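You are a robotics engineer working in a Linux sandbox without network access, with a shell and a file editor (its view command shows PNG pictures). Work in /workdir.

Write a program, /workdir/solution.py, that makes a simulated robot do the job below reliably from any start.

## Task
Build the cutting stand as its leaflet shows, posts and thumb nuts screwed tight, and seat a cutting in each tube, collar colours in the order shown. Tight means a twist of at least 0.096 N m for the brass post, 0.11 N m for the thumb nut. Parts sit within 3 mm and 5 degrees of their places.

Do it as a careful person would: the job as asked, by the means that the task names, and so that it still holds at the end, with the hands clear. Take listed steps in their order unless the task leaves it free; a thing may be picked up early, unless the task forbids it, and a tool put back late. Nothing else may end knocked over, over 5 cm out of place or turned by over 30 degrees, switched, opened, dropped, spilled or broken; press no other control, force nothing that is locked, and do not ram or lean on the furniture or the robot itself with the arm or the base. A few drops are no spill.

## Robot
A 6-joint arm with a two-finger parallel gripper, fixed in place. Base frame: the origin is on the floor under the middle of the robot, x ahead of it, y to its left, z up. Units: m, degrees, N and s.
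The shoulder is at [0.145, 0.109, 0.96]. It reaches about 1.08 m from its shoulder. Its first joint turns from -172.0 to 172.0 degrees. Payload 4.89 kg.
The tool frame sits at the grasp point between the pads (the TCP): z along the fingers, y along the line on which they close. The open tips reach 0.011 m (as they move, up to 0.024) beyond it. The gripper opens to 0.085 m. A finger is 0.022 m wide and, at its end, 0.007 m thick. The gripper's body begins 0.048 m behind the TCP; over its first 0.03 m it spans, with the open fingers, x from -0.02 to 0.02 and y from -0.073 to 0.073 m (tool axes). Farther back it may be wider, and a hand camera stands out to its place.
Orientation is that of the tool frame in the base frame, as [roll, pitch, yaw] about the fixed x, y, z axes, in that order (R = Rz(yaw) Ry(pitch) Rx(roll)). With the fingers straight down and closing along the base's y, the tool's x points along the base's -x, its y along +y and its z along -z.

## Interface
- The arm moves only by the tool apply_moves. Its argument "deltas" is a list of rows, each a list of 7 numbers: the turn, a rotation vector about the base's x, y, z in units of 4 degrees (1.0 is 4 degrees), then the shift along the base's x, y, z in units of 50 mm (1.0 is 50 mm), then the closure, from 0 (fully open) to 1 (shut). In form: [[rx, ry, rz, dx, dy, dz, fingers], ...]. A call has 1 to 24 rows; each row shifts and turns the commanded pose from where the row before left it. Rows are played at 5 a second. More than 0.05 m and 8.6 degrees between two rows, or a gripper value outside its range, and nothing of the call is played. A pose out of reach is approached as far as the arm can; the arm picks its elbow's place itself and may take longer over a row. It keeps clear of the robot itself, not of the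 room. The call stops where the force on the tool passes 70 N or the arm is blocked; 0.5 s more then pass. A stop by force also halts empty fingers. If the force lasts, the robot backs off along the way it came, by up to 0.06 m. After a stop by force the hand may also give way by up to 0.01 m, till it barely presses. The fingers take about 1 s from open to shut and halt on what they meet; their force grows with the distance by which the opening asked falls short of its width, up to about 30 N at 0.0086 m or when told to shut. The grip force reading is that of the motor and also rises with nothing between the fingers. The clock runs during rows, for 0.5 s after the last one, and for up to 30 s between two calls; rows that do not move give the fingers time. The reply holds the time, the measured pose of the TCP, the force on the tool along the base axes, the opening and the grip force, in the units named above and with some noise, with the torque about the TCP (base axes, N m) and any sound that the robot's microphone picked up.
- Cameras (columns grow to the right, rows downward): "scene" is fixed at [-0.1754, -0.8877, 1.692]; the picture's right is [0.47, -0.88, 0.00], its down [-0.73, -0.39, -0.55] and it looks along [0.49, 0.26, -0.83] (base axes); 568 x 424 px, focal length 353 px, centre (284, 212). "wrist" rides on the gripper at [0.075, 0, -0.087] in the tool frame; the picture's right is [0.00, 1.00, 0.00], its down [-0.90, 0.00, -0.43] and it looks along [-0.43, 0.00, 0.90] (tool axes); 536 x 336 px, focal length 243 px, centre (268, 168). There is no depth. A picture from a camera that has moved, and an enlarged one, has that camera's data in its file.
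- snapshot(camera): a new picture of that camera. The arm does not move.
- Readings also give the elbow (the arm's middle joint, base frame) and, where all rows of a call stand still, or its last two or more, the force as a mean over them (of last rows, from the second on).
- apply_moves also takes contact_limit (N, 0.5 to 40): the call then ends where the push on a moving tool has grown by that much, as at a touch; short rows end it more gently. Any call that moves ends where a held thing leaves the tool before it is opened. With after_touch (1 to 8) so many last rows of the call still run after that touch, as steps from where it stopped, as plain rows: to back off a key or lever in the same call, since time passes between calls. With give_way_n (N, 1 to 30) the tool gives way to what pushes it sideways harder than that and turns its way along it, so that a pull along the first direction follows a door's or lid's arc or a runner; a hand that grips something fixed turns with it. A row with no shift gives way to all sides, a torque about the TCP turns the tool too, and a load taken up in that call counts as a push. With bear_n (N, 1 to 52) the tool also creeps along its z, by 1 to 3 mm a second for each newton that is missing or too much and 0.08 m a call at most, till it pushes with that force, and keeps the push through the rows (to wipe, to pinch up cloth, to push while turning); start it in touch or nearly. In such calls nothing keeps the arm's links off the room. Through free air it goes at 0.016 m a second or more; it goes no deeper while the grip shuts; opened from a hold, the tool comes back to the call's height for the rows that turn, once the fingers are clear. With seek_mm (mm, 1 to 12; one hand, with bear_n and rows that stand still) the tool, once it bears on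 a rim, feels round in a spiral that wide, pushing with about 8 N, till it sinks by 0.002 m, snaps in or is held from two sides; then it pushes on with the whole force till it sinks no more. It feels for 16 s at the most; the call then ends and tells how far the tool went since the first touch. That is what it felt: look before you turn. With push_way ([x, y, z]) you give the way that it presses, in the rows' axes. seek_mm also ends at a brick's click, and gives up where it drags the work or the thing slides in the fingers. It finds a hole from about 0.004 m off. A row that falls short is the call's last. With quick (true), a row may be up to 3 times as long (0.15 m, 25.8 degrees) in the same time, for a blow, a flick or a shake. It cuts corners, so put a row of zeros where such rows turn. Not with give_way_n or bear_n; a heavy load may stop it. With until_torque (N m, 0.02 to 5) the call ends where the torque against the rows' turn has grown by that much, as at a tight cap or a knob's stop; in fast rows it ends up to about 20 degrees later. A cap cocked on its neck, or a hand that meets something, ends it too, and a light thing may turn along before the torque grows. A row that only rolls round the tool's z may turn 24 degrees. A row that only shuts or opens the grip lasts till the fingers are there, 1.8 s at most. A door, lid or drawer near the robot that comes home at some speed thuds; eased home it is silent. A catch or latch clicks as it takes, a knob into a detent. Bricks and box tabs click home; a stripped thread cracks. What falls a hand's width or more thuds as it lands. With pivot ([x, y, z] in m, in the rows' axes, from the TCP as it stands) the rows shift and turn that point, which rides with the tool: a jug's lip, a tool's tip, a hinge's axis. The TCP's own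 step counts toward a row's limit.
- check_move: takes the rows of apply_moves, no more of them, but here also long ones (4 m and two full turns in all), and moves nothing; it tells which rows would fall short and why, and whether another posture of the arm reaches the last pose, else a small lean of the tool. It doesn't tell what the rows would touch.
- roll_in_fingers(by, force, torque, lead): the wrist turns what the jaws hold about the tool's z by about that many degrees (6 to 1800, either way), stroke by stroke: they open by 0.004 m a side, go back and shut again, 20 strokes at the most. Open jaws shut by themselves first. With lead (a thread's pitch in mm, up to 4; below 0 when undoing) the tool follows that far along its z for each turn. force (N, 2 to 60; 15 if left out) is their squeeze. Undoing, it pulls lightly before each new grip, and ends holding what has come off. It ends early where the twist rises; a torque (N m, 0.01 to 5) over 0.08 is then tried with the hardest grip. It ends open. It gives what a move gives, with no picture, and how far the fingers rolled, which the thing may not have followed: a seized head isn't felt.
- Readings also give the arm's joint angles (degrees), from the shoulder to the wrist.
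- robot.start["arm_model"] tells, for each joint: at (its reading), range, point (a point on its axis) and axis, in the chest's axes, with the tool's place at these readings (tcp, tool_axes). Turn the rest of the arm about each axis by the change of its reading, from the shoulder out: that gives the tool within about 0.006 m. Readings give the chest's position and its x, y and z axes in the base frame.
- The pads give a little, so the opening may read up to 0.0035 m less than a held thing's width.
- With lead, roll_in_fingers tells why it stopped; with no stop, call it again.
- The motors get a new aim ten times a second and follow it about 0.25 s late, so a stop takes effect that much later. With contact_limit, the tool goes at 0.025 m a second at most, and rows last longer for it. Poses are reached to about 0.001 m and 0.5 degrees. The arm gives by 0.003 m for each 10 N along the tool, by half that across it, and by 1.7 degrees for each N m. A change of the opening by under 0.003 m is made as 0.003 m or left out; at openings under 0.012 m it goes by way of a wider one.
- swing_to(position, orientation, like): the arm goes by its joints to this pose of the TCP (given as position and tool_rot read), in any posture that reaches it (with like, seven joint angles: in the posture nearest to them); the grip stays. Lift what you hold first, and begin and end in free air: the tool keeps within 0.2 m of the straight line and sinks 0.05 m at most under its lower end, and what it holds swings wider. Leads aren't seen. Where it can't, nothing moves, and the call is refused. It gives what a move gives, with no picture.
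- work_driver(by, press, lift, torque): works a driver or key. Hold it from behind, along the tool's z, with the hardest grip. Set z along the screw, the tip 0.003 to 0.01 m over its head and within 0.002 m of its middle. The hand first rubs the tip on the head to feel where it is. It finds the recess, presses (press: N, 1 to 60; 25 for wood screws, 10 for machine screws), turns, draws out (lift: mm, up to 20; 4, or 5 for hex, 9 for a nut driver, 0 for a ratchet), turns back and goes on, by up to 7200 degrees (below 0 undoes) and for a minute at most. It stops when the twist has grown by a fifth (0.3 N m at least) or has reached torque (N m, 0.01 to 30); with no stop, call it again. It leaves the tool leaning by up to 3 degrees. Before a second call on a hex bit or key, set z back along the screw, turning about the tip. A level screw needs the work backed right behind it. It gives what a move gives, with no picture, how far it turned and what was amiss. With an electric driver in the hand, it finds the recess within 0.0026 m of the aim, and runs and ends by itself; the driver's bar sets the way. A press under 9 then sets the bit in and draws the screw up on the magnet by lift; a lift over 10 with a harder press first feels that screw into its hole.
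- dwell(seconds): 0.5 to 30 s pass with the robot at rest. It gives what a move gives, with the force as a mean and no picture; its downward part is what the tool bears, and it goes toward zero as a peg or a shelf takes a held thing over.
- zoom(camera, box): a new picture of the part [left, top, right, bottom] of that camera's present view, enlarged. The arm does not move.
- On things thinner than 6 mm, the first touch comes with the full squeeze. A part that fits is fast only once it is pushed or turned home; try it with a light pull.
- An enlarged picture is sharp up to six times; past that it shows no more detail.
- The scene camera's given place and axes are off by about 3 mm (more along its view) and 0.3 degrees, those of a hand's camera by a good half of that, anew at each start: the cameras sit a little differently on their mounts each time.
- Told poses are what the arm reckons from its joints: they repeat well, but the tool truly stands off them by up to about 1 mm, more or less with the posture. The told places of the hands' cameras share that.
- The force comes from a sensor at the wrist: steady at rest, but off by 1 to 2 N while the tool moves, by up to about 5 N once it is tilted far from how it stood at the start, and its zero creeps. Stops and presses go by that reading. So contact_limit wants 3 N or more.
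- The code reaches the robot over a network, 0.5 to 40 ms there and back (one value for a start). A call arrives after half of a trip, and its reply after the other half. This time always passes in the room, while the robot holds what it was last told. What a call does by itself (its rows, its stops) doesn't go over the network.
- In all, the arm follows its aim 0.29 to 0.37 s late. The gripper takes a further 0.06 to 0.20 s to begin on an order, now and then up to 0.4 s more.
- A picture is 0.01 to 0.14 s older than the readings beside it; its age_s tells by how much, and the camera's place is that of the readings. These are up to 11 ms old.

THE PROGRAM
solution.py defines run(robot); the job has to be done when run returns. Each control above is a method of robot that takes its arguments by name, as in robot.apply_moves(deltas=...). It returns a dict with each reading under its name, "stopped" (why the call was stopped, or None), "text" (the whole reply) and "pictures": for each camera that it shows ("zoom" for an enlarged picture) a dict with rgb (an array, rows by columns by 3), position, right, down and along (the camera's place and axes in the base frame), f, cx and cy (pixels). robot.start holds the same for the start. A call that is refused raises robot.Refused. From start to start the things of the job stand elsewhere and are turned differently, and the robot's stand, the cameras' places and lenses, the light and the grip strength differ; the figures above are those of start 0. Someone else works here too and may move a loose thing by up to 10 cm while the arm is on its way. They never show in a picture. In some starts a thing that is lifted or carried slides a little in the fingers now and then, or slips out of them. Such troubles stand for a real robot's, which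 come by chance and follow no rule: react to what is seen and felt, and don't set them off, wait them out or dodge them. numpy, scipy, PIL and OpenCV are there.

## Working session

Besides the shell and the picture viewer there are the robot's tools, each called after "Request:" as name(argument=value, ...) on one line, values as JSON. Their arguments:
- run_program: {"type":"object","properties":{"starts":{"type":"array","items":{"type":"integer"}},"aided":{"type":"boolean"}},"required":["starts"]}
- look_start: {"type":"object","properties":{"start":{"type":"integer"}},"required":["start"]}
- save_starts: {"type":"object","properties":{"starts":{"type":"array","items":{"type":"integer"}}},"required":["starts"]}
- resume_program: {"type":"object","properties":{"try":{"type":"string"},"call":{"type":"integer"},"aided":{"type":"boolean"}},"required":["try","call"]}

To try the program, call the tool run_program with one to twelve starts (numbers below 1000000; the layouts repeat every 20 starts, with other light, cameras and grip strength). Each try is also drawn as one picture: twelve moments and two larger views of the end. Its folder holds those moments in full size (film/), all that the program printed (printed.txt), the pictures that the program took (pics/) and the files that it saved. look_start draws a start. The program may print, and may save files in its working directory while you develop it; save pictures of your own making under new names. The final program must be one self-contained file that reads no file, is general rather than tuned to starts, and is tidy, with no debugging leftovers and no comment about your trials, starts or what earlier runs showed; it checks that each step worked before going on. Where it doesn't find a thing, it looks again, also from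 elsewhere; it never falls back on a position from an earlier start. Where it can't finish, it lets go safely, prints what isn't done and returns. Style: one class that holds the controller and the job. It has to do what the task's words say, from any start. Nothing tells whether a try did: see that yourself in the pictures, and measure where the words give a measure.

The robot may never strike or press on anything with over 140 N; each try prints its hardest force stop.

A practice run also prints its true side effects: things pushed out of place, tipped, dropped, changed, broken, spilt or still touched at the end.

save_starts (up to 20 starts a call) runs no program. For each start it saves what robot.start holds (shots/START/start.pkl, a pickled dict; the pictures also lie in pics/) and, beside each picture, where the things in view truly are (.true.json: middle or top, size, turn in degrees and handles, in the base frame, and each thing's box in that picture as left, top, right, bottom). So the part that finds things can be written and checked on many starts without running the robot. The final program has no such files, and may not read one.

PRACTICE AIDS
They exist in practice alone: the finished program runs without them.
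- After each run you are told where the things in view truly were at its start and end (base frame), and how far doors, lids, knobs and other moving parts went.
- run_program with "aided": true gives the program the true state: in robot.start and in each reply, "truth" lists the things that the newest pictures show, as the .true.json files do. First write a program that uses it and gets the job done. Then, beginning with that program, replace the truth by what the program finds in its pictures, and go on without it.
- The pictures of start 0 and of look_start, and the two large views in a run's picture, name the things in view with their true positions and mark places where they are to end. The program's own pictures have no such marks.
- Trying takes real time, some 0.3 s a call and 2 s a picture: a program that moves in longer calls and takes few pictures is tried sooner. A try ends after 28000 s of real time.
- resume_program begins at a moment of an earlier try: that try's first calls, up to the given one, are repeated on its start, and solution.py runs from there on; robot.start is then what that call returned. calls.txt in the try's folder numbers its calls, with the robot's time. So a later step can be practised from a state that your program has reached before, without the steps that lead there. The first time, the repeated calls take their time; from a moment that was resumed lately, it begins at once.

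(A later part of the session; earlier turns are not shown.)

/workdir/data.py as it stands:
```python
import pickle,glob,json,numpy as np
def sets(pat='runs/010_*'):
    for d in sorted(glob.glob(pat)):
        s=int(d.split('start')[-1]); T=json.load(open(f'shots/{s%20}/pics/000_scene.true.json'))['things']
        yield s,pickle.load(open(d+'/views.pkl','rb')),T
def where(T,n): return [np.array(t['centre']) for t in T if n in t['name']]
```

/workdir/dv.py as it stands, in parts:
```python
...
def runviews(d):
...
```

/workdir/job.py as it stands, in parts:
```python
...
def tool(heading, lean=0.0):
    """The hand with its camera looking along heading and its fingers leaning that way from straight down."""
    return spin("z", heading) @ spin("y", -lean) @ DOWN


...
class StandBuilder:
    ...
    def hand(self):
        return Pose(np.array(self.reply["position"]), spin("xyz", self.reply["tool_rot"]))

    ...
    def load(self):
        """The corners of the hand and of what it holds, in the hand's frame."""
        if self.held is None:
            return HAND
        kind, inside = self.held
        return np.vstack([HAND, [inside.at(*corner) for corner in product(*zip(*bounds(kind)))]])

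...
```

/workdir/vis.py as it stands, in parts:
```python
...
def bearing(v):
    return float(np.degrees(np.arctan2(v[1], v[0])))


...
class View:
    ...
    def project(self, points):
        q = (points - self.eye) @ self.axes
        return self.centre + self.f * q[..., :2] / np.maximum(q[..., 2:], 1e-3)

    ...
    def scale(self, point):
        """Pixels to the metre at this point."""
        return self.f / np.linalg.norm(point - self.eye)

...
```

View /workdir/start0/pics/000_scene.png

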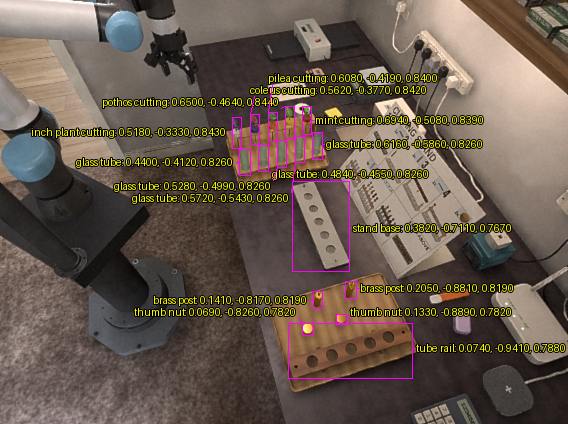

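```bash
cd /workdir && ls runs/022_start102 runs/022_start102/film | head -40; cat runs/022_start101/log.txt | grep -n -i -E "cutting|!" | cut -c1-230 | tail -50
```

```text
runs/022_start102:
calls.txt
film
film.png
log.txt
pics
printed.txt
solution.py
views.pkl

runs/022_start102/film:
00_0s.png
01_35s.png
02_57s.png
03_86s.png
04_163s.png
05_298s.png
06_385s.png
07_566s.png
08_729s.png
09_899s.png
10_1080s.png
11_1246s.png
188:506 1205.5 lowered cutting 3 [ 0.0008 -0.0009  0.0053] [0.9, -0.3, 1.5] True
189:511 1209.8 lowered cutting 4 [-0.0013  0.0017  0.0099] [1.5, -0.2, 1.0] True
190:516 1214.3 lowered cutting 5 [0.003  0.0016 0.0098] [1.0, -0.5, 1.1] True
191:519 1217.1 lowered cutting 6 [-0.0029 -0.0013  0.0106] [1.1, -0.4, 0.8] True
194:527 1224.3 held cutting 0.379 0.592 [-0.1  0.1  3.6] -0.000 ADOPT [ 0.3177 -0.6864  1.0014] yaw 115.5 tilt 0.4 ERR [2.7 0.6 3.6] tyaw 114.0 ttilt 5 w 0.0248
195:529 1226.3 held cutting 0.638 0.640 [-0.1842 -0.1316  0.0573] -0.000 - [ 0.2984 -0.6407  0.957 ] yaw 115.5 tilt 0.0 ERR [ 2.7 -0.2  1. ] tyaw 114.0 ttilt 5 w 0.0248
196:531 1230.7 lowered cutting 0 [0.0001 0.0007 0.0136] [1.0, -0.9, 0.8] True
197:536 1235.3 lowered cutting 1 [ 0.0014 -0.      0.0122] [1.4, -0.8, 0.7] True
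198:540 1239.0 lowered cutting 2 [-0.0015 -0.001   0.0127] [1.3, -0.7, 1.1] True
199:546 1244.5 lowered cutting 3 [ 0.0009 -0.0021  0.0087] [1.8, -1.1, 2.3] True
200:549 1247.2 lowered cutting 4 [-0.001   0.0011  0.0139] [1.0, -0.9, 1.2] True
201:555 1252.5 lowered cutting 5 [0.002  0.0015 0.012 ] [0.8, -0.5, 1.3] True
202:558 1255.5 lowered cutting 6 [-0.0024 -0.0014  0.0098] [1.2, -0.7, 1.4] True
205:566 1262.6 held cutting 0.606 0.608 [-0.4 -0.1  0.7] 0.000 - [ 0.3163 -0.6869  1.0016] yaw 115.4 tilt 0.0 ERR [ 2.5 -0.1  0.4] tyaw 114.0 ttilt 5 w 0.0248
206:568 1264.6 held cutting 0.667 0.662 [-0.4 -0.2  0.7] -0.000 - [ 0.299  -0.6398  0.9563] yaw 115.9 tilt 0.0 ERR [ 2.3 -0.3  0.7] tyaw 114.0 ttilt 5 w 0.0248
207:570 1269.1 lowered cutting 0 [ 0.0002 -0.0001  0.012 ] [1.5, -0.7, 1.0] True
208:575 1273.6 lowered cutting 1 [0.001  0.0008 0.0125] [1.2, -0.3, 1.0] True
209:579 1277.3 lowered cutting 2 [-0.0016 -0.0008  0.0103] [1.4, -1.0, 1.3] True
210:582 1280.2 lowered cutting 3 [ 0.0007 -0.0014  0.0105] [1.4, -0.8, 1.2] True
211:586 1283.7 lowered cutting 4 [-0.001   0.0011  0.0142] [1.2, -0.6, 1.1] True
212:589 1286.6 lowered cutting 5 [0.0032 0.0007 0.0122] [1.1, -0.6, 0.8] True
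213:592 1289.4 lowered cutting 6 [-0.0025 -0.0022  0.0133] [1.0, -1.1, 0.4] True
216:600 1296.7 held cutting 0.622 0.613 [-0.3 -0.1  0.6] 0.000 - [ 0.3163 -0.6873  1.0016] yaw 115.4 tilt 0.0 ERR [2.4 0.3 0.4] tyaw 114.0 ttilt 4 w 0.0248
217:602 1298.7 held cutting 0.638 0.633 [-0.2 -0.1  0.6] 0.000 - [ 0.2991 -0.6401  0.9573] yaw 115.4 tilt 0.0 ERR [ 2.3 -0.   0.7] tyaw 114.0 ttilt 4 w 0.0248
218:604 1303.1 lowered cutting 0 [-0.0004 -0.0001  0.011 ] [1.5, -0.2, 1.1] True
219:607 1306.0 lowered cutting 1 [0.0017 0.0001 0.0119] [1.3, -0.5, 1.4] True
220:611 1309.8 lowered cutting 2 [-0.0012 -0.0011  0.0102] [1.1, -0.6, 1.3] True
221:615 1313.5 lowered cutting 3 [ 0.0011 -0.0018  0.0088] [0.6, -0.3, 2.1] True
222:620 1317.9 lowered cutting 4 [-0.0008  0.0008  0.0128] [1.2, -0.5, 1.2] True
223:626 1323.2 lowered cutting 5 [0.0032 0.0016 0.0133] [1.5, -0.7, 1.5] True
224:630 1326.9 lowered cutting 6 [-0.003  -0.0011  0.0127] [1.3, -0.6, 1.0] True
227:638 1334.0 held cutting 0.620 0.624 [0.  0.1 0.4] -0.000 - [ 0.3167 -0.6865  1.0013] yaw 115.4 tilt 0.0 ERR [1.7 0.2 0.7] tyaw 114.0 ttilt 4 w 0.0248
228:640 1336.0 held cutting 0.642 0.638 [-0.  -0.   0.4] 0.000 - [ 0.2985 -0.6397  0.9574] yaw 115.4 tilt 0.0 ERR [ 2.8 -0.2  0.6] tyaw 114.0 ttilt 4 w 0.0248
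229:642 1340.4 lowered cutting 0 [ 0.     -0.0008  0.0105] [1.1, -0.6, 1.4] True
230:645 1343.2 lowered cutting 1 [0.0016 0.0008 0.0123] [1.3, -0.7, 0.8] True
231:649 1347.0 lowered cutting 2 [-0.0012 -0.0008  0.0104] [1.2, -0.7, 1.2] True
232:655 1352.3 lowered cutting 3 [ 0.0008 -0.0012  0.0105] [1.5, -0.6, 1.4] True
233:658 1355.1 lowered cutting 4 [-0.0009  0.0016  0.0142] [1.0, -0.5, 0.6] True
234:661 1358.0 lowered cutting 5 [0.0026 0.0007 0.0122] [1.1, -1.0, 1.5] True
235:664 1361.0 lowered cutting 6 [-0.0022 -0.0016  0.0098] [1.0, -0.7, 1.5] True
238:672 1368.2 held cutting 0.638 0.634 [-0.2 -0.   0.5] -0.000 - [ 0.3165 -0.6864  1.0015] yaw 115.4 tilt 0.0 ERR [ 2.9 -0.4  0.5] tyaw 114.0 ttilt 5 w 0.0248
239:674 1370.2 held cutting 0.685 0.681 [-0.2 -0.   0.5] -0.000 - [ 0.2989 -0.6401  0.9568] yaw 115.4 tilt 0.0 ERR [ 2.1 -0.1  0.2] tyaw 114.0 ttilt 5 w 0.0248
240:676 1374.7 lowered cutting 0 [-0.     -0.0005  0.011 ] [1.2, -0.3, 1.3] True
241:680 1378.3 lowered cutting 1 [0.0017 0.0006 0.012 ] [1.0, -0.9, 1.0] True
242:686 1383.8 lowered cutting 2 [-0.0019 -0.0014  0.0098] [1.5, -0.4, 0.8] True
243:691 1388.3 lowered cutting 3 [ 0.0012 -0.0019  0.0088] [1.0, -0.8, 1.7] True
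244:695 1391.9 lowered cutting 4 [-0.0007  0.0016  0.0131] [1.4, -0.6, 1.4] True
245:698 1394.8 lowered cutting 5 [0.0028 0.0007 0.0123] [1.8, -0.5, 1.1] True
246:701 1397.8 lowered cutting 6 [-0.0022 -0.0012  0.0097] [1.4, -0.8, 1.4] True
248:TRUTH [('stand base', [0.321, -0.685, 0.767], -64.0, 0), ('tube rail', [0.321, -0.685, 0.848], -65.0, 0), ('glass tube', [0.278, -0.594, 0.816], -158.0, 0), ('pothos cutting', [0.277, -0.594, 0.864], 106.0, 0), ('glass tube', 
```

```bash
cd /workdir && cat runs/022_start101/log.txt | grep -n -i -E "cutting|!" | grep -v stock | cut -c1-200 | head -44
```

```text
125:297 978.9 close cutting 0.641 [ 0.6353 -0.3923  0.8489] yaw 0.0 tilt 0.0 ERR [-0.7 -1.3 -2.1] tyaw -44.0 ttilt 0
126:299 982.7 over cutting 0.743 [ 0.6353 -0.3921  0.8489] yaw -43.7 tilt 0.0 ERR [-0.7 -1.1 -2.1] tyaw -44.0 ttilt 0
127:303 988.9 grip cutting 0.025 3.200 [0.7, -0.1, 1.6]
128:305 990.7 held cutting 0.699 0.698 [ 0.0044 -0.1007 -0.0458] 0.000 - [ 0.6347 -0.3919  0.979 ] yaw -43.7 tilt 0.2 ERR [ 0.8 -0.4  1. ] tyaw -44.0 ttilt 0 w 0.0252
130:309 997.9 held cutting 0.675 0.675 [ 0.0095 -0.0763 -0.0972] -0.000 - [ 0.3182 -0.6859  1.0013] yaw 115.6 tilt 0.3 ERR [1.1 0.3 1.7] tyaw 116.0 ttilt 0 w 0.0252
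131:311 1000.1 held cutting 0.688 0.690 [ 0.0006 -0.0704 -0.0769] -0.000 - [ 0.2766 -0.5931  0.9573] yaw 115.1 tilt 0.1 ERR [0.5 0.4 1.7] tyaw 115.0 ttilt 0 w 0.0252
132:314 1006.0 lowered cutting 0 [ 0.0004 -0.0005 -0.0018] [0.9, -0.6, 0.4] True
133:317 1008.5 placed cutting 0.739 [ 0.2781 -0.5941  0.8689] yaw 0.0 tilt 0.0 ERR [ 0.1 -0.1 -2.1] tyaw 116.0 ttilt 0 [ 0.5 -0.6  0. ]
134:319 1012.4 close cutting 0.714 [ 0.5006 -0.2635  0.8489] yaw 0.0 tilt 0.0 ERR [-1.4 -1.5 -1.1] tyaw -44.0 ttilt 0
135:321 1016.2 over cutting 0.764 [ 0.5007 -0.2635  0.8489] yaw -43.7 tilt 0.0 ERR [-1.3 -1.5 -1.1] tyaw -44.0 ttilt 0
136:327 1024.0 grip cutting 0.025 3.600 [1.5, -0.4, 0.8]
137:329 1025.9 held cutting 0.671 0.671 [ 0.0398 -0.1056 -0.1218] 0.000 - [ 0.4999 -0.263   0.9797] yaw -43.7 tilt 0.0 ERR [1.5 0.1 0.3] tyaw -44.0 ttilt 0 w 0.0248
139:333 1033.0 held cutting 0.660 0.660 [ 0.2 -0.1 -0.5] 0.000 - [ 0.3184 -0.6841  0.9999] yaw 115.2 tilt 0.2 ERR [ 1.7 -0.2  1.1] tyaw 115.0 ttilt 0 w 0.0248
140:335 1035.3 held cutting 0.712 0.714 [ 0.3 -0.1 -0.6] 0.000 - [ 0.2995 -0.6384  0.9574] yaw 115.2 tilt 0.2 ERR [1.6 0.1 0.6] tyaw 115.0 ttilt 0 w 0.0248
141:338 1040.9 lowered cutting 0 [0.0004 0.0001 0.004 ] [1.5, -0.5, 0.7] True
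142:341 1043.8 lowered cutting 1 [ 0.0013 -0.0001  0.0029] [1.5, -0.6, 1.3] True
143:344 1046.6 lowered cutting 2 [-0.0017 -0.0007  0.0044] [1.5, -0.6, 0.6] True
144:347 1049.5 lowered cutting 3 [ 0.001  -0.0016  0.0029] [1.4, -0.5, 1.1] True
145:351 1053.2 lowered cutting 4 [-0.0008  0.0013  0.0022] [1.4, -0.9, 0.6] True
146:354 1056.0 lowered cutting 5 [0.0026 0.001  0.0054] [1.5, -0.7, 0.9] True
147:358 1059.6 lowered cutting 6 [-0.0029 -0.0016  0.0076] [1.3, -0.4, 0.3] True
150:366 1066.7 held cutting 0.450 0.752 [ 0.6 -0.   3.3] -0.000 ADOPT [ 0.3189 -0.6857  1.0008] yaw 115.2 tilt 0.4 ERR [3.2 0.  4.2] tyaw 114.0 ttilt 4 w 0.0248
151:368 1068.7 held cutting 0.767 0.766 [-0.1755  0.0751  0.2896] -0.000 - [ 0.2984 -0.6394  0.9573] yaw 115.7 tilt 0.1 ERR [1.5 0.  0.7] tyaw 115.0 ttilt 5 w 0.0248
152:370 1073.3 lowered cutting 0 [ 0.0003 -0.0008  0.0066] [1.3, -0.5, 0.6] True
153:374 1077.1 lowered cutting 1 [0.001  0.0001 0.0059] [1.3, -0.7, 0.5] True
154:380 1082.4 lowered cutting 2 [-0.002  -0.0008  0.0077] [1.4, -0.8, 1.3] True
155:384 1086.1 lowered cutting 3 [ 0.0003 -0.0015  0.0063] [0.8, -0.4, 0.6] True
156:388 1089.8 lowered cutting 4 [-0.0006  0.0013  0.0055] [1.1, -0.4, 0.7] True
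157:392 1093.5 lowered cutting 5 [0.0028 0.0005 0.0045] [0.8, -0.8, 0.8] True
158:396 1097.1 lowered cutting 6 [-0.0032 -0.0013  0.0075] [1.4, -1.0, 0.8] True
161:404 1104.3 held cutting 0.658 0.690 [-0.5  0.   2. ] -0.000 - [ 0.3167 -0.6856  1.0015] yaw 115.6 tilt 0.3 ERR [1.7 0.3 2.5] tyaw 114.0 ttilt 4 w 0.0252
162:406 1106.3 held cutting 0.693 0.704 [-0.7 -0.1  2.4] 0.000 - [ 0.2989 -0.6404  0.9573] yaw 115.2 tilt 0.1 ERR [2.  0.2 2.7] tyaw 114.0 ttilt 5 w 0.0252
163:408 1111.0 lowered cutting 0 [0.0002 0.0004 0.0065] [1.2, -0.5, 1.0] True
164:412 1114.7 lowered cutting 1 [0.0018 0.0002 0.0051] [1.1, -0.6, 1.1] True
165:415 1117.5 lowered cutting 2 [-0.0014 -0.0007  0.0068] [1.1, -0.8, 1.2] True
166:418 1120.4 lowered cutting 3 [ 0.0006 -0.0016  0.0056] [1.5, -0.9, 0.9] True
167:422 1124.2 lowered cutting 4 [-0.0007  0.0015  0.006 ] [1.3, -0.6, 1.2] True
168:428 1129.6 lowered cutting 5 [0.0024 0.0012 0.0053] [1.7, -0.5, 0.9] True
169:431 1132.3 lowered cutting 6 [-0.0024 -0.0014  0.0066] [0.9, -1.0, 1.0] True
172:439 1139.4 held cutting 0.402 0.709 [-0.8  0.   3.8] -0.000 ADOPT [ 0.3168 -0.6865  1.0009] yaw 115.2 tilt 0.3 ERR [1.9 0.2 4.1] tyaw 114.0 ttilt 5 w 0.0248
173:441 1141.4 held cutting 0.752 0.762 [-0.0177 -0.0598  0.1283] -0.000 - [ 0.2991 -0.6394  0.9564] yaw 115.7 tilt 0.0 ERR [ 2.5 -0.6  0.6] tyaw 114.0 ttilt 5 w 0.0248
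174:445 1147.5 lowered cutting 0 [-0.0001 -0.0003  0.01  ] [0.8, -0.6, 1.2] True
175:450 1152.1 lowered cutting 1 [ 0.0012 -0.0002  0.009 ] [0.8, -0.4, 0.6] True
176:455 1156.5 lowered cutting 2 [-0.0021 -0.0008  0.0098] [0.6, 0.0, 1.1] True
```

```bash
cd /workdir && for s in 99 104 106 107 115 85 100 114 102 109; do echo == $s; grep -E "(over|lowered|grip) cutting" runs/022_start$s/log.txt | sed -E 's/\[ *[-0-9. ]+\] yaw [-0-9.]+ tilt [0-9.]+//' | cut -c1-110 | awk '{printf "%s | ", $0; if ($3=="lowered") print ""}' | sed -E 's/[0-9]+ [0-9.]+ (over|grip|lowered) cutting/\1/g' | cut -c1-190; done
```

```text
== 99
over 0.746  ERR [-0.9 -0.3 -0.7] tyaw -45.0 ttilt 0 | grip 0.025 2.600 [0.1, 0.8, 1.5] | lowered 0 [-0.     -0.0006 -0.    ] [0.0, 0.5, -0.4] True | 
over 0.705  ERR [-0.8 -1.   0.3] tyaw -45.0 ttilt 0 | grip 0.025 2.900 [0.0, 0.1, 0.9] | lowered 0 [ 0.0006 -0.0001 -0.0005] [0.0, 0.1, 0.0] True | 
over 0.712  ERR [-0.8 -0.7  4.3] tyaw -45.0 ttilt 0 | grip 0.025 2.600 [0.2, 0.0, 0.6] | lowered 0 [ 0.      0.0005 -0.0006] [-0.3, 0.4, -0.1] True | 
over 0.653  ERR [-0.9 -0.9  1.3] tyaw -45.0 ttilt 0 | grip 0.025 2.400 [-0.1, 0.4, 1.3] | lowered 0 [ 0.      0.0001 -0.0005] [0.2, 0.3, -0.1] True | 
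over 0.690  ERR [-1.9 -2.5  3.3] tyaw -45.0 ttilt 0 | grip 0.025 2.100 [0.0, 0.2, 1.1] | lowered 0 [-0.0005 -0.0001 -0.0003] [0.2, 0.7, -0.3] True | 
== 104
over 0.750  ERR [-0.4 -0.1 -2.1] tyaw -44.0 ttilt 0 | grip 0.025 2.800 [0.5, -0.2, 0.6] | lowered 0 [-0.0004 -0.0001 -0.0005] [0.4, -0.4, 0.4] True | 
over 0.777  ERR [-1.1 -0.7 -1.1] tyaw -44.0 ttilt 0 | grip 0.025 3.000 [0.1, -0.4, 1.3] | lowered 0 [-0.0001 -0.0004 -0.0008] [0.7, -0.5, 0.5] True | 
over 0.728  ERR [ 0.1 -0.   2.9] tyaw -44.0 ttilt 0 | grip 0.024 3.600 [0.8, -0.3, 1.1] | lowered 0 [-0.0001 -0.     -0.0007] [0.6, -0.5, 0.3] True | 
over 0.639  ERR [-0.5  0.3 -0.1] tyaw -44.0 ttilt 0 | grip 0.025 2.900 [0.6, -0.1, 1.7] | lowered 0 [ 0.0005 -0.0002 -0.0021] [0.6, 0.1, 1.8] True | 
over 0.700  ERR [-2.1 -1.8  1.9] tyaw -44.0 ttilt 0 | grip 0.025 2.900 [0.6, -0.5, 1.3] | lowered 0 [-0.     -0.0001 -0.0005] [0.6, -0.4, 0.7] True | 
== 106
over 0.754  ERR [-0.9 -0.8 -2. ] tyaw -44.0 ttilt 0 | grip 0.025 4.000 [0.2, 0.0, 0.6] | lowered 0 [-0.0005 -0.0005 -0.0003] [0.3, 0.1, -0.2] True | 
over 0.742  ERR [-1.  -0.9 -1. ] tyaw -44.0 ttilt 0 | grip 0.025 3.400 [0.2, 0.2, 1.4] | lowered 0 [-0.     -0.0008 -0.0001] [0.1, 0.4, -0.3] True | 
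over 0.723  ERR [-0.4 -1.   3. ] tyaw -44.0 ttilt 0 | grip 0.025 3.700 [0.2, -0.1, 0.9] | lowered 0 [-0.0003  0.     -0.0003] [0.1, -0.1, 0.3] True | 
over 0.612  ERR [-0.7 -1.1  0. ] tyaw -44.0 ttilt 0 | grip 0.025 3.500 [0.0, 0.3, 1.0] | lowered 0 [-0.0001 -0.0005 -0.0005] [0.2, -0.2, 0.0] True | 
over 0.724  ERR [-2.3 -2.5  2. ] tyaw -44.0 ttilt 0 | grip 0.025 3.000 [0.2, 0.1, 0.6] | lowered 0 [ 0.0005 -0.0003 -0.0008] [0.2, 0.2, -0.3] True | 
== 107
over 0.728  ERR [ 0.1 -0.3 -2. ] tyaw -38.0 ttilt 0 | grip 0.025 3.800 [0.4, 1.1, 2.5] | lowered 0 [ 0.0001 -0.0006 -0.0005] [1.2, 0.1, 0.7] True | 
over 0.699  ERR [-1.2 -0.3 -1. ] tyaw -38.0 ttilt 0 | grip 0.025 3.900 [0.4, -0.4, 2.0] | lowered 0 [ 0.0002 -0.0009  0.0001] [0.0, 0.5, 0.6] True | 
over 0.718  ERR [-0.1 -0.4  3. ] tyaw -38.0 ttilt 0 | grip 0.025 4.000 [0.0, 1.0, 1.6] | lowered 0 [-0.     -0.0005 -0.0009] [-0.4, 0.8, 0.5] True | 
over 0.671  ERR [-0.2 -0.4  0. ] tyaw -38.0 ttilt 0 | grip 0.025 3.800 [0.5, 0.2, 1.8] | lowered 0 [-0.0003 -0.0002 -0.0005] [-0.2, 0.8, -0.2] True | 
over 0.714  ERR [-1.6 -1.8  2. ] tyaw -38.0 ttilt 0 | grip 0.026 3.100 [-0.2, 0.1, 0.1] | lowered 0 [ 0.0003 -0.0002 -0.002 ] [-0.2, 0.9, 0.7] True | 
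== 115
over 0.746  ERR [ 0.3  0.8 -2.6] tyaw -44.0 ttilt 0 | grip 0.025 2.700 [-0.4, -0.2, 1.2] | lowered 0 [ 0.0002 -0.0001 -0.0008] [0.1, 0.0, -0.7] True | 
over 0.787  ERR [-0.5  0.  -1.6] tyaw -44.0 ttilt 0 | grip 0.024 3.500 [-0.4, 0.3, 1.0] | lowered 0 [ 0.0002 -0.0004 -0.0004] [-0.2, -0.2, 0.1] True | 
over 0.705  ERR [0.4 1.4 2.4] tyaw -44.0 ttilt 0 | grip 0.025 3.000 [-0.3, 0.3, 0.6] | lowered 0 [ 0.     -0.0002 -0.0021] [-0.8, 0.6, 1.8] True | 
over 0.668  ERR [-0.4  0.2 -0.6] tyaw -44.0 ttilt 0 | grip 0.025 3.000 [-0.1, 0.1, 1.1] | lowered 0 [-0.0002 -0.0003 -0.0015] [-0.1, -0.2, 1.3] True | 
over 0.716  ERR [-1.6 -1.4  1.4] tyaw -44.0 ttilt 0 | grip 0.024 2.800 [-0.3, 0.6, 0.3] | lowered 0 [ 0.0001 -0.0008 -0.0016] [-0.5, 0.1, 0.9] True | 
== 85
over 0.718  ERR [-0.9 -0.7 -2.3] tyaw -42.0 ttilt 0 | grip 0.024 2.400 [0.4, 0.5, 1.0] | lowered 0 [-0.0001 -0.0007 -0.001 ] [0.2, -0.1, 0.1] True | 
over 0.710  ERR [-1.2 -1.2 -1.3] tyaw -42.0 ttilt 0 | grip 0.025 2.600 [0.2, 0.3, 1.1] | lowered 0 [-0.0002 -0.      0.0007] [0.3, -0.3, 0.7] True | 
over 0.642  ERR [-0.9 -0.3  2.7] tyaw -42.0 ttilt 0 | grip 0.025 2.700 [0.0, -0.3, 1.2] | lowered 0 [-0.     -0.0005 -0.0002] [0.6, 0.0, 0.3] True | 
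over 0.549  ERR [-0.9 -0.7 -0.3] tyaw -42.0 ttilt 0 | grip 0.018 16.400 [0.1, -0.5, 0.5] | over 0.543  ERR [-0.2 -0.7 -0.3] tyaw -42.0 ttilt 0 | grip 0.025 3.100 [0.2, -0.2, 0.1] | lowered 0
over 0.609  ERR [ 0.2  1.5 -0.3] tyaw 180.0 ttilt 0 | grip 0.025 2.700 [0.3, 0.5, 1.2] | lowered 0 [-0.0002 -0.0002 -0.0005] [0.2, 0.0, 0.0] True | 
over 0.615  ERR [-0.1  0.8 -0.3] tyaw 179.0 ttilt 0 | grip 0.025 2.900 [0.2, 0.0, 0.4] | lowered 0 [ 0.0002  0.0001 -0.0009] [0.6, 0.0, 0.2] True | 
over 0.649  ERR [ 0.3  1.3 -0.3] tyaw 178.0 ttilt 0 | grip 0.025 2.400 [-0.1, 0.4, 0.6] | lowered 0 [-0.0001 -0.0004 -0.0016] [0.3, 0.3, 0.5] True | 
over 0.648  ERR [ 0.2  1.4 -0.3] tyaw 178.0 ttilt 0 | grip 0.025 2.300 [-0.5, 0.4, 1.3] | lowered 0 [ 0.      0.0002 -0.0008] [-0.1, 0.0, 0.2] True | 
over 0.662  ERR [ 0.1  1.3 -0.3] tyaw 177.0 ttilt 0 | grip 0.025 3.000 [0.1, 0.2, 0.1] | lowered 0 [-0.0003 -0.0003 -0.0017] [-0.4, 0.1, 1.0] True | 
== 100
over 0.687  ERR [-0.2 -0.5 -0.8] tyaw -45.0 ttilt 0 | grip 0.025 2.700 [0.6, 0.2, 0.8] | lowered 0 [-0.0002  0.     -0.0001] [0.1, 0.0, 0.3] True | 
over 0.696  ERR [-0.3 -0.4  0.2] tyaw -45.0 ttilt 0 | grip 0.025 3.000 [0.2, -0.3, 1.4] | lowered 0 [ 0.0001 -0.0007  0.0002] [-0.3, 0.1, 0.1] True | 
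over 0.695  ERR [-0.1 -0.2  4.2] tyaw -45.0 ttilt 0 | grip 0.025 2.800 [-0.3, 0.2, 0.9] | lowered 0 [-0.0004 -0.0004 -0.0007] [-0.3, 0.2, -0.2] True | 
over 0.591  ERR [-0.2 -0.2  1.2] tyaw -45.0 ttilt 0 | grip 0.025 2.700 [0.0, 0.2, 1.1] | lowered 0 [-0.0001 -0.0002 -0.0004] [0.0, 0.3, 0.5] True | 
over 0.659  ERR [-2.4 -1.8  3.2] tyaw -45.0 ttilt 0 | grip 0.025 1.900 [-0.1, 0.2, 1.0] | lowered 0 [-0.     -0.0001 -0.0007] [0.2, 0.3, 0.1] True | 
== 114
over 0.731  ERR [-0.5 -0.7 -2.1] tyaw -46.0 ttilt 0 | grip 0.025 3.500 [1.2, -0.7, 1.2] | lowered 0 [ 0.0002 -0.0005 -0.0002] [0.4, -0.7, 0.2] True | 
over 0.740  ERR [-1.1 -1.3 -1.1] tyaw -46.0 ttilt 0 | grip 0.025 3.300 [1.0, -0.7, 0.8] | lowered 0 [ 0.0001 -0.0007  0.0017] [0.8, -0.4, 0.5] True | 
over 0.681  ERR [-0.5 -0.4  2.9] tyaw -46.0 ttilt 0 | grip 0.024 5.300 [0.6, -0.9, 1.1] | lowered 0 [ 0.0004 -0.0005  0.0001] [1.1, -0.1, 0.4] True | 
over 0.601  ERR [-0.9 -0.9 -0.1] tyaw -46.0 ttilt 0 | grip 0.023 5.900 [0.8, -0.1, 0.1] | lowered 0 [ 0.0001 -0.0005  0.0001] [0.4, -0.1, 0.5] True | 
== 102
over 0.728  ERR [-0.6 -0.1 -2.8] tyaw -42.0 ttilt 0 | grip 0.025 2.300 [-0.4, -1.6, -0.2] | lowered 0 [ 0.0002 -0.0004 -0.0003] [-0.1, -1.3, -0.2] True | 
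over 0.755  ERR [-0.1 -0.8 -1.8] tyaw -42.0 ttilt 0 | grip 0.025 2.700 [0.1, -1.3, 1.7] | lowered 0 [-0.0004  0.     -0.0009] [0.2, -0.8, 0.1] True | 
over 0.713  ERR [-0.5 -0.3  2.2] tyaw -42.0 ttilt 0 | grip 0.024 0.400 [0.7, -1.6, -0.6] | over 0.710  ERR [ 0.3 -0.1  2.2] tyaw -42.0 ttilt 0 | grip 0.025 2.700 [0.3, -1.1, -0.5] | lowered 
over 0.690  ERR [ 0.1 -0.5 -0.8] tyaw -42.0 ttilt 0 | grip 0.025 2.700 [-0.4, -1.1, 1.4] | lowered 0 [ 0.0002 -0.0007 -0.0013] [0.6, -0.1, -0.3] True | 
over 0.737  ERR [-1.6 -1.6  1.2] tyaw -42.0 ttilt 0 | grip 0.024 0.000 [0.6, -0.7, 0.1] | lowered 0 [-0.0001 -0.0002  0.07  ] [0.4, -1.1, -0.5] True | 
== 109
over 0.737  ERR [-0.1  0.3 -1.3] tyaw -46.0 ttilt 0 | grip 0.025 4.000 [-0.3, 0.4, 1.4] | lowered 0 [-0.0001 -0.0005 -0.0002] [-0.5, 0.3, 0.2] True | 
over 0.766  ERR [-0.8 -0.4 -0.3] tyaw -46.0 ttilt 0 | grip 0.025 3.400 [-0.9, 0.2, 0.7] | 
```

```bash
cd /workdir
cat geo.py | head -30; cat runs/020_start83/printed.txt | head -20; cat > s1.py <<'E'
from dv import *
import pickle
exec(open('job.py').read())
NAMES = {"post": "post", "thumb nut": "nut", "rail": "rail", "tube": "glass", "cutting": "cutting"}
for s in (83,88,96):
    V=runviews(f'020_start{s}'); vs=list(V.values()); D=pickle.load(open(f'runs/020_start{s}/drops.pkl','rb'))
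    for k,d in enumerate(D):
        T={}
        for i in d['views']:
            for t in vs[i].truth:
                if NAMES[d['kind']] in t['name'] and (t['tilt']>3 or d['kind']=='rail'): T[tuple(t['centre'])]=t
        print(s,k,d['kind'],d['colour'],d['f'],d['point'][:2].round(3),len(d['views']),[(t['name'][:5],t['centre'],t['yaw'],t['tilt']) for t in T.values()])
print(t)
E
python3 s1.py
```

```text
import numpy as np, cv2, json, glob
from PIL import Image
from scipy.optimize import least_squares
from scipy.spatial.transform import Rotation as Ro
Z=np.array([0,0,1.])
def load(f):
    d=json.load(open(f[:-4]+'.json')); d={k:np.array(v) if isinstance(v,list) else v for k,v in d.items()}
    d['rgb']=np.array(Image.open(f).convert('RGB')); return d
class View:
    def __init__(s,pic,fix=None):
        s.rgb=pic['rgb']; s.img=cv2.GaussianBlur(np.sqrt(s.rgb.astype(np.float32)+4),(0,0),0.8)
        A=np.array([pic['right'],pic['down'],pic['along']]); u,_,vt=np.linalg.svd(A)
        s.A0=u@vt; s.p0=np.array(pic['position']); s.f=pic['f']; s.c=np.array([pic['cx'],pic['cy']])-0.5
        s.set(np.zeros(6) if fix is None else fix)
    def set(s,fix):
        s.p=s.p0+s.A0.T@fix[:3]; s.A=Ro.from_rotvec(fix[3:]).as_matrix()@s.A0
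    def project(s,P):
        q=(np.asarray(P)-s.p)@s.A.T
        return s.c+s.f*q[...,:2]/np.maximum(q[...,2:],1e-3)
    def ray(s,uv):
        uv=np.asarray(uv,float);q=np.concatenate([(uv-s.c)/s.f,np.ones(uv.shape[:-1]+(1,))],-1);return q@s.A
    def hit(s,uv,z):
        r=s.ray(uv);return s.p+r*((z-s.p[2])/r[...,2])[...,None]
    def sample(s,uv,img=None):
        uv=uv.astype(np.float32);return cv2.remap(s.img if img is None else img,uv[...,0],uv[...,1],cv2.INTER_LINEAR,borderMode=cv2.BORDER_REPLICATE)
    def inside(s,uv,m=3):
        h,w=s.rgb.shape[:2];return (uv[...,0]>m)&(uv[...,0]<w-1-m)&(uv[...,1]>m)&(uv[...,1]<h-1-m)
def circle(c,r,n=36,a0=0,a1=360,ax=Z):
    a=np.radians(a0+(np.arange(n)+0.5)*(a1-a0)/n)
    e1=np.array([1.,0,0])-ax*ax[0];e1/=np.linalg.norm(e1);e2=np.cross(ax,e1)
83 0 thumb nut None 0.85 [ 0.321 -0.611] 3 [('thumb', [0.262, -0.632, 0.758], -26.0, 180)]
83 1 post None 0.15 [ 0.157 -0.708] 3 [('brass', [0.168, -0.699, 0.759], 118.0, 90)]
83 2 cutting yellow 0.15 [ 0.504 -0.439] 3 [('potho', [0.479, -0.381, 0.793], -75.0, 98)]
83 3 thumb nut None 0.35 [ 0.196 -0.72 ] 3 [('thumb', [0.262, -0.632, 0.758], -26.0, 180), ('thumb', [0.104, -0.653, 0.761], -177.0, 45)]
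83 4 post None 0.35 [ 0.239 -0.71 ] 3 [('brass', [0.147, -0.655, 0.759], -65.0, 90)]
83 5 tube None 0.6 [ 0.349 -0.552] 3 [('glass', [0.432, -0.634, 0.764], 97.0, 90)]
83 6 cutting white 0.85 [ 0.337 -0.591] 3 [('potho', [0.479, -0.381, 0.793], -75.0, 98), ('inch ', [0.424, -0.551, 0.764], -113.0, 90)]
83 7 cutting red 0.0 [ 0.614 -0.418] 3 [('potho', [0.479, -0.381, 0.793], -75.0, 98), ('inch ', [0.424, -0.551, 0.764], -113.0, 90)]
83 8 rail None 0.85 [ 0.315 -0.62 ] 3 [('tube ', [0.292, -0.638, 0.777], -44.0, 7)]
88 0 thumb nut None 0.85 [ 0.343 -0.701] 3 [('thumb', [0.231, -0.502, 0.758], 7.0, 180)]
88 1 post None 0.6 [ 0.296 -0.719] 3 []
88 2 tube None 0.35 [ 0.373 -0.521] 3 [('glass', [0.248, -0.479, 0.763], 34.0, 90)]
88 3 cutting yellow 0.85 [ 0.362 -0.687] 3 [('potho', [0.353, -0.609, 0.764], 52.0, 90)]
88 4 thumb nut None 0.0 [ 0.111 -0.857] 3 [('thumb', [0.231, -0.502, 0.758], 7.0, 180)]
88 5 post None 0.15 [ 0.239 -0.8  ] 3 [('brass', [0.276, -0.791, 0.759], -63.0, 90)]
88 6 tube None 0.15 [ 0.413 -0.489] 3 [('glass', [0.248, -0.479, 0.763], 34.0, 90), ('glass', [0.362, -0.504, 0.764], 114.0, 90)]
88 7 cutting white 0.0 [ 0.473 -0.286] 3 [('potho', [0.353, -0.609, 0.764], 52.0, 90)]
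88 8 cutting red 0.0 [ 0.645 -0.466] 3 [('potho', [0.353, -0.609, 0.764], 52.0, 90)]
88 9 rail None 0.0 [ 0.053 -0.907] 3 [('tube ', [0.054, -0.907, 0.788], -45.0, 0)]
96 0 thumb nut None 0.35 [ 0.264 -0.601] 3 []
96 1 post None 0.6 [ 0.37  -0.569] 3 []
96 2 tube None 0.35 [ 0.448 -0.391] 3 [('glass', [0.409, -0.416, 0.014], -180.0, 90)]
96 3 cutting yellow 0.6 [ 0.497 -0.475] 3 [('potho', [0.521, -0.393, 0.765], -137.0, 88)]
96 4 thumb nut None 0.85 [ 0.423 -0.547] 3 [('thumb', [0.412, -0.633, 0.763], 7.0, 90)]
96 5 post None 0.6 [ 0.387 -0.582] 3 [('brass', [0.338, -0.525, 0.767], -124.0, 109), ('brass', [0.358, -0.665, 0.781], 11.0, 90)]
96 6 tube None 0.15 [ 0.486 -0.368] 3 [('glass', [0.409, -0.416, 0.014], -180.0, 90), ('glass', [0.452, -0.44, 0.763], 137.0, 90)]
96 7 cutting white 0.15 [ 0.515 -0.265] 3 [('potho', [0.384, -0.412, 0.765], -112.0, 88), ('inch ', [0.577, -0.272, 0.79], 67.0, 90)]
96 8 cutting red 0.0 [ 0.72  -0.346] 3 [('potho', [0.384, -0.412, 0.765], -112.0, 88), ('inch ', [0.577, -0.272, 0.79], 67.0, 90)]
96 9 rail None 0.6 [ 0.339 -0.611] 3 []
{'name': 'thumb nut', 'centre': [0.412, -0.633, 0.763], 'size': [0.026, 0.026, 0.016], 'yaw': 7.0, 'tilt': 90, 'foot_top_z': [0.745, 0.781]}
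```

```bash
cd /workdir && cat > s2.py <<'E'
from dv import *
import pickle
exec(open('job.py').read())
NAMES = {"post": "post", "thumb nut": "nut", "rail": "rail", "tube": "glass", "cutting": "cutting"}
cases=[(83,2,(0.479,-0.381,0.793)),(83,6,(0.424,-0.551,0.764)),(88,3,(0.353,-0.609,0.764)),(96,7,(0.577,-0.272,0.79)),(88,2,(0.248,-0.479,0.763)),(88,6,(0.362,-0.504,0.764)),(96,6,(0.452,-0.44,0.763)),(83,5,(0.432,-0.634,0.764))]
ims=[]
VV={s:list(runviews(f'020_start{s}').values()) for s in (83,88,96)}
for s,k,c in cases:
    vs=VV[s]; d=pickle.load(open(f'runs/020_start{s}/drops.pkl','rb'))[k]
    for i in d['views']:
        v=vs[i]; u=v.project(np.array(c)); h=0.085*v.scale(np.array(c))
        M=np.array([[150/h,0,150-u[0]*150/h],[0,150/h,150-u[1]*150/h]])
        ims.append(cv2.warpAffine(v.rgb,M,(300,300),flags=cv2.INTER_CUBIC))
from PIL import Image
Image.fromarray(np.vstack([np.hstack(ims[i:i+6]) for i in range(0,24,6)])).save('view/a.png')
E
python3 s2.py
```

```text
(no output)
```

View /workdir/view/a.png

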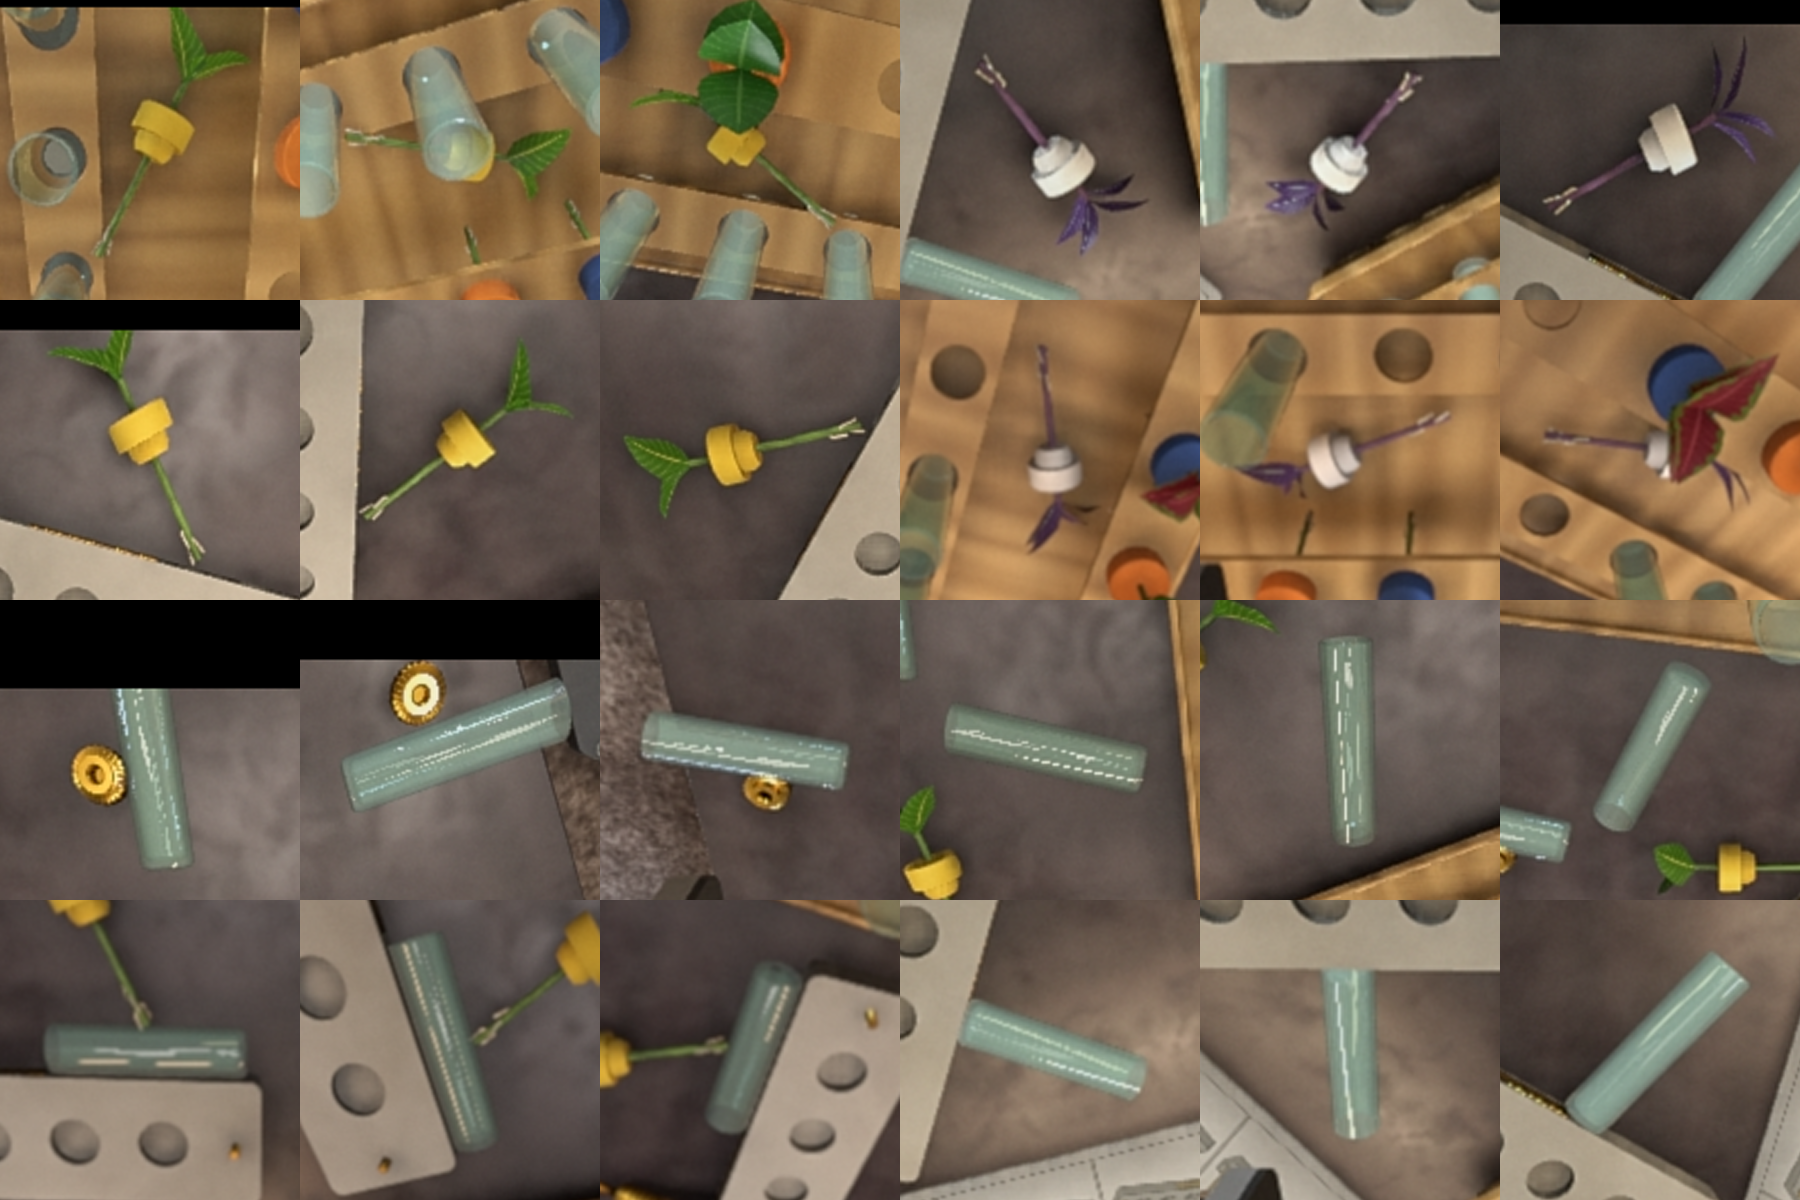

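```bash
cd /workdir && tail -1 runs/022_start101/log.txt | cut -c1-1200; cat > s3.py <<'E'
from dv import *
exec(open('job.py').read())
V=runviews('022_start101'); ns=sorted(V); print([n for n in ns if 318<n<410])
ims=[V[n].rgb for n in (321,335,361,363,365,368) if n in V]
for n in (335,368,406):
    print(n,[(t['name'][:5],t['centre'],t['tilt']) for t in V[n].truth if t['name'][:4] in('glas','inch')], V[n].hand.p)
montage(ims,3,'view/a.png')
E
python3 s3.py; sed -n 336,346p runs/022_start101/calls.txt | cut -c1-250
```

```text
TRUTH [('stand base', [0.321, -0.685, 0.767], -64.0, 0), ('tube rail', [0.321, -0.685, 0.848], -65.0, 0), ('glass tube', [0.278, -0.594, 0.816], -158.0, 0), ('pothos cutting', [0.277, -0.594, 0.864], 106.0, 0), ('glass tube', [0.299, -0.639, 0.816], -156.0, 0), ('inch plant cutting', [0.502, -0.263, 0.843], -46.0, 0), ('glass tube', [0.321, -0.684, 0.816], -155.0, 0), ('mint cutting', [0.681, -0.434, 0.839], -44.0, 0), ('glass tube', [0.342, -0.73, 0.816], -154.0, 0), ('coleus cutting', [0.546, -0.305, 0.842], -44.0, 0), ('glass tube', [0.364, -0.775, 0.816], -156.0, 0), ('pilea cutting', [0.593, -0.347, 0.84], -44.0, 0), ('brass post', [0.26, -0.558, 0.818], -27.0, 0), ('brass post', [0.382, -0.812, 0.818], -30.0, 0), ('thumb nut', [0.26, -0.558, 0.862], 19.0, 0), ('thumb nut', [0.382, -0.812, 0.862], -45.0, 0)]
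[319, 321, 329, 332, 333, 335, 361, 363, 365, 366, 368, 399, 401, 403, 404, 406]
335 [('glass', [0.278, -0.594, 0.816], 0), ('glass', [0.3, -0.639, 0.816], 0), ('inch ', [0.298, -0.639, 0.951], 0), ('glass', [0.321, -0.684, 0.816], 0), ('glass', [0.342, -0.73, 0.816], 0), ('glass', [0.364, -0.775, 0.816], 0)] [ 0.2991 -0.6387  0.9832]
368 [('glass', [0.278, -0.594, 0.816], 0), ('glass', [0.299, -0.639, 0.816], 0), ('inch ', [0.297, -0.64, 0.951], 5), ('glass', [0.321, -0.684, 0.816], 0), ('glass', [0.342, -0.73, 0.816], 0), ('glass', [0.364, -0.775, 0.816], 0)] [ 0.2985 -0.6394  0.9798]
406 [('glass', [0.278, -0.594, 0.816], 0), ('glass', [0.299, -0.639, 0.816], 0), ('inch ', [0.297, -0.641, 0.953], 5), ('glass', [0.321, -0.684, 0.816], 0), ('glass', [0.342, -0.73, 0.816], 0), ('glass', [0.364, -0.775, 0.816], 0)] [ 0.299  -0.6403  0.9798]
336 1036.2 s apply_moves
337 1037.0 s apply_moves
338 1040.9 s apply_moves
339 1041.7 s apply_moves
340 1042.5 s apply_moves
341 1043.8 s apply_moves
342 1044.6 s apply_moves
343 1045.4 s apply_moves
344 1046.6 s apply_moves
345 1047.4 s apply_moves
346 1048.2 s apply_moves
```

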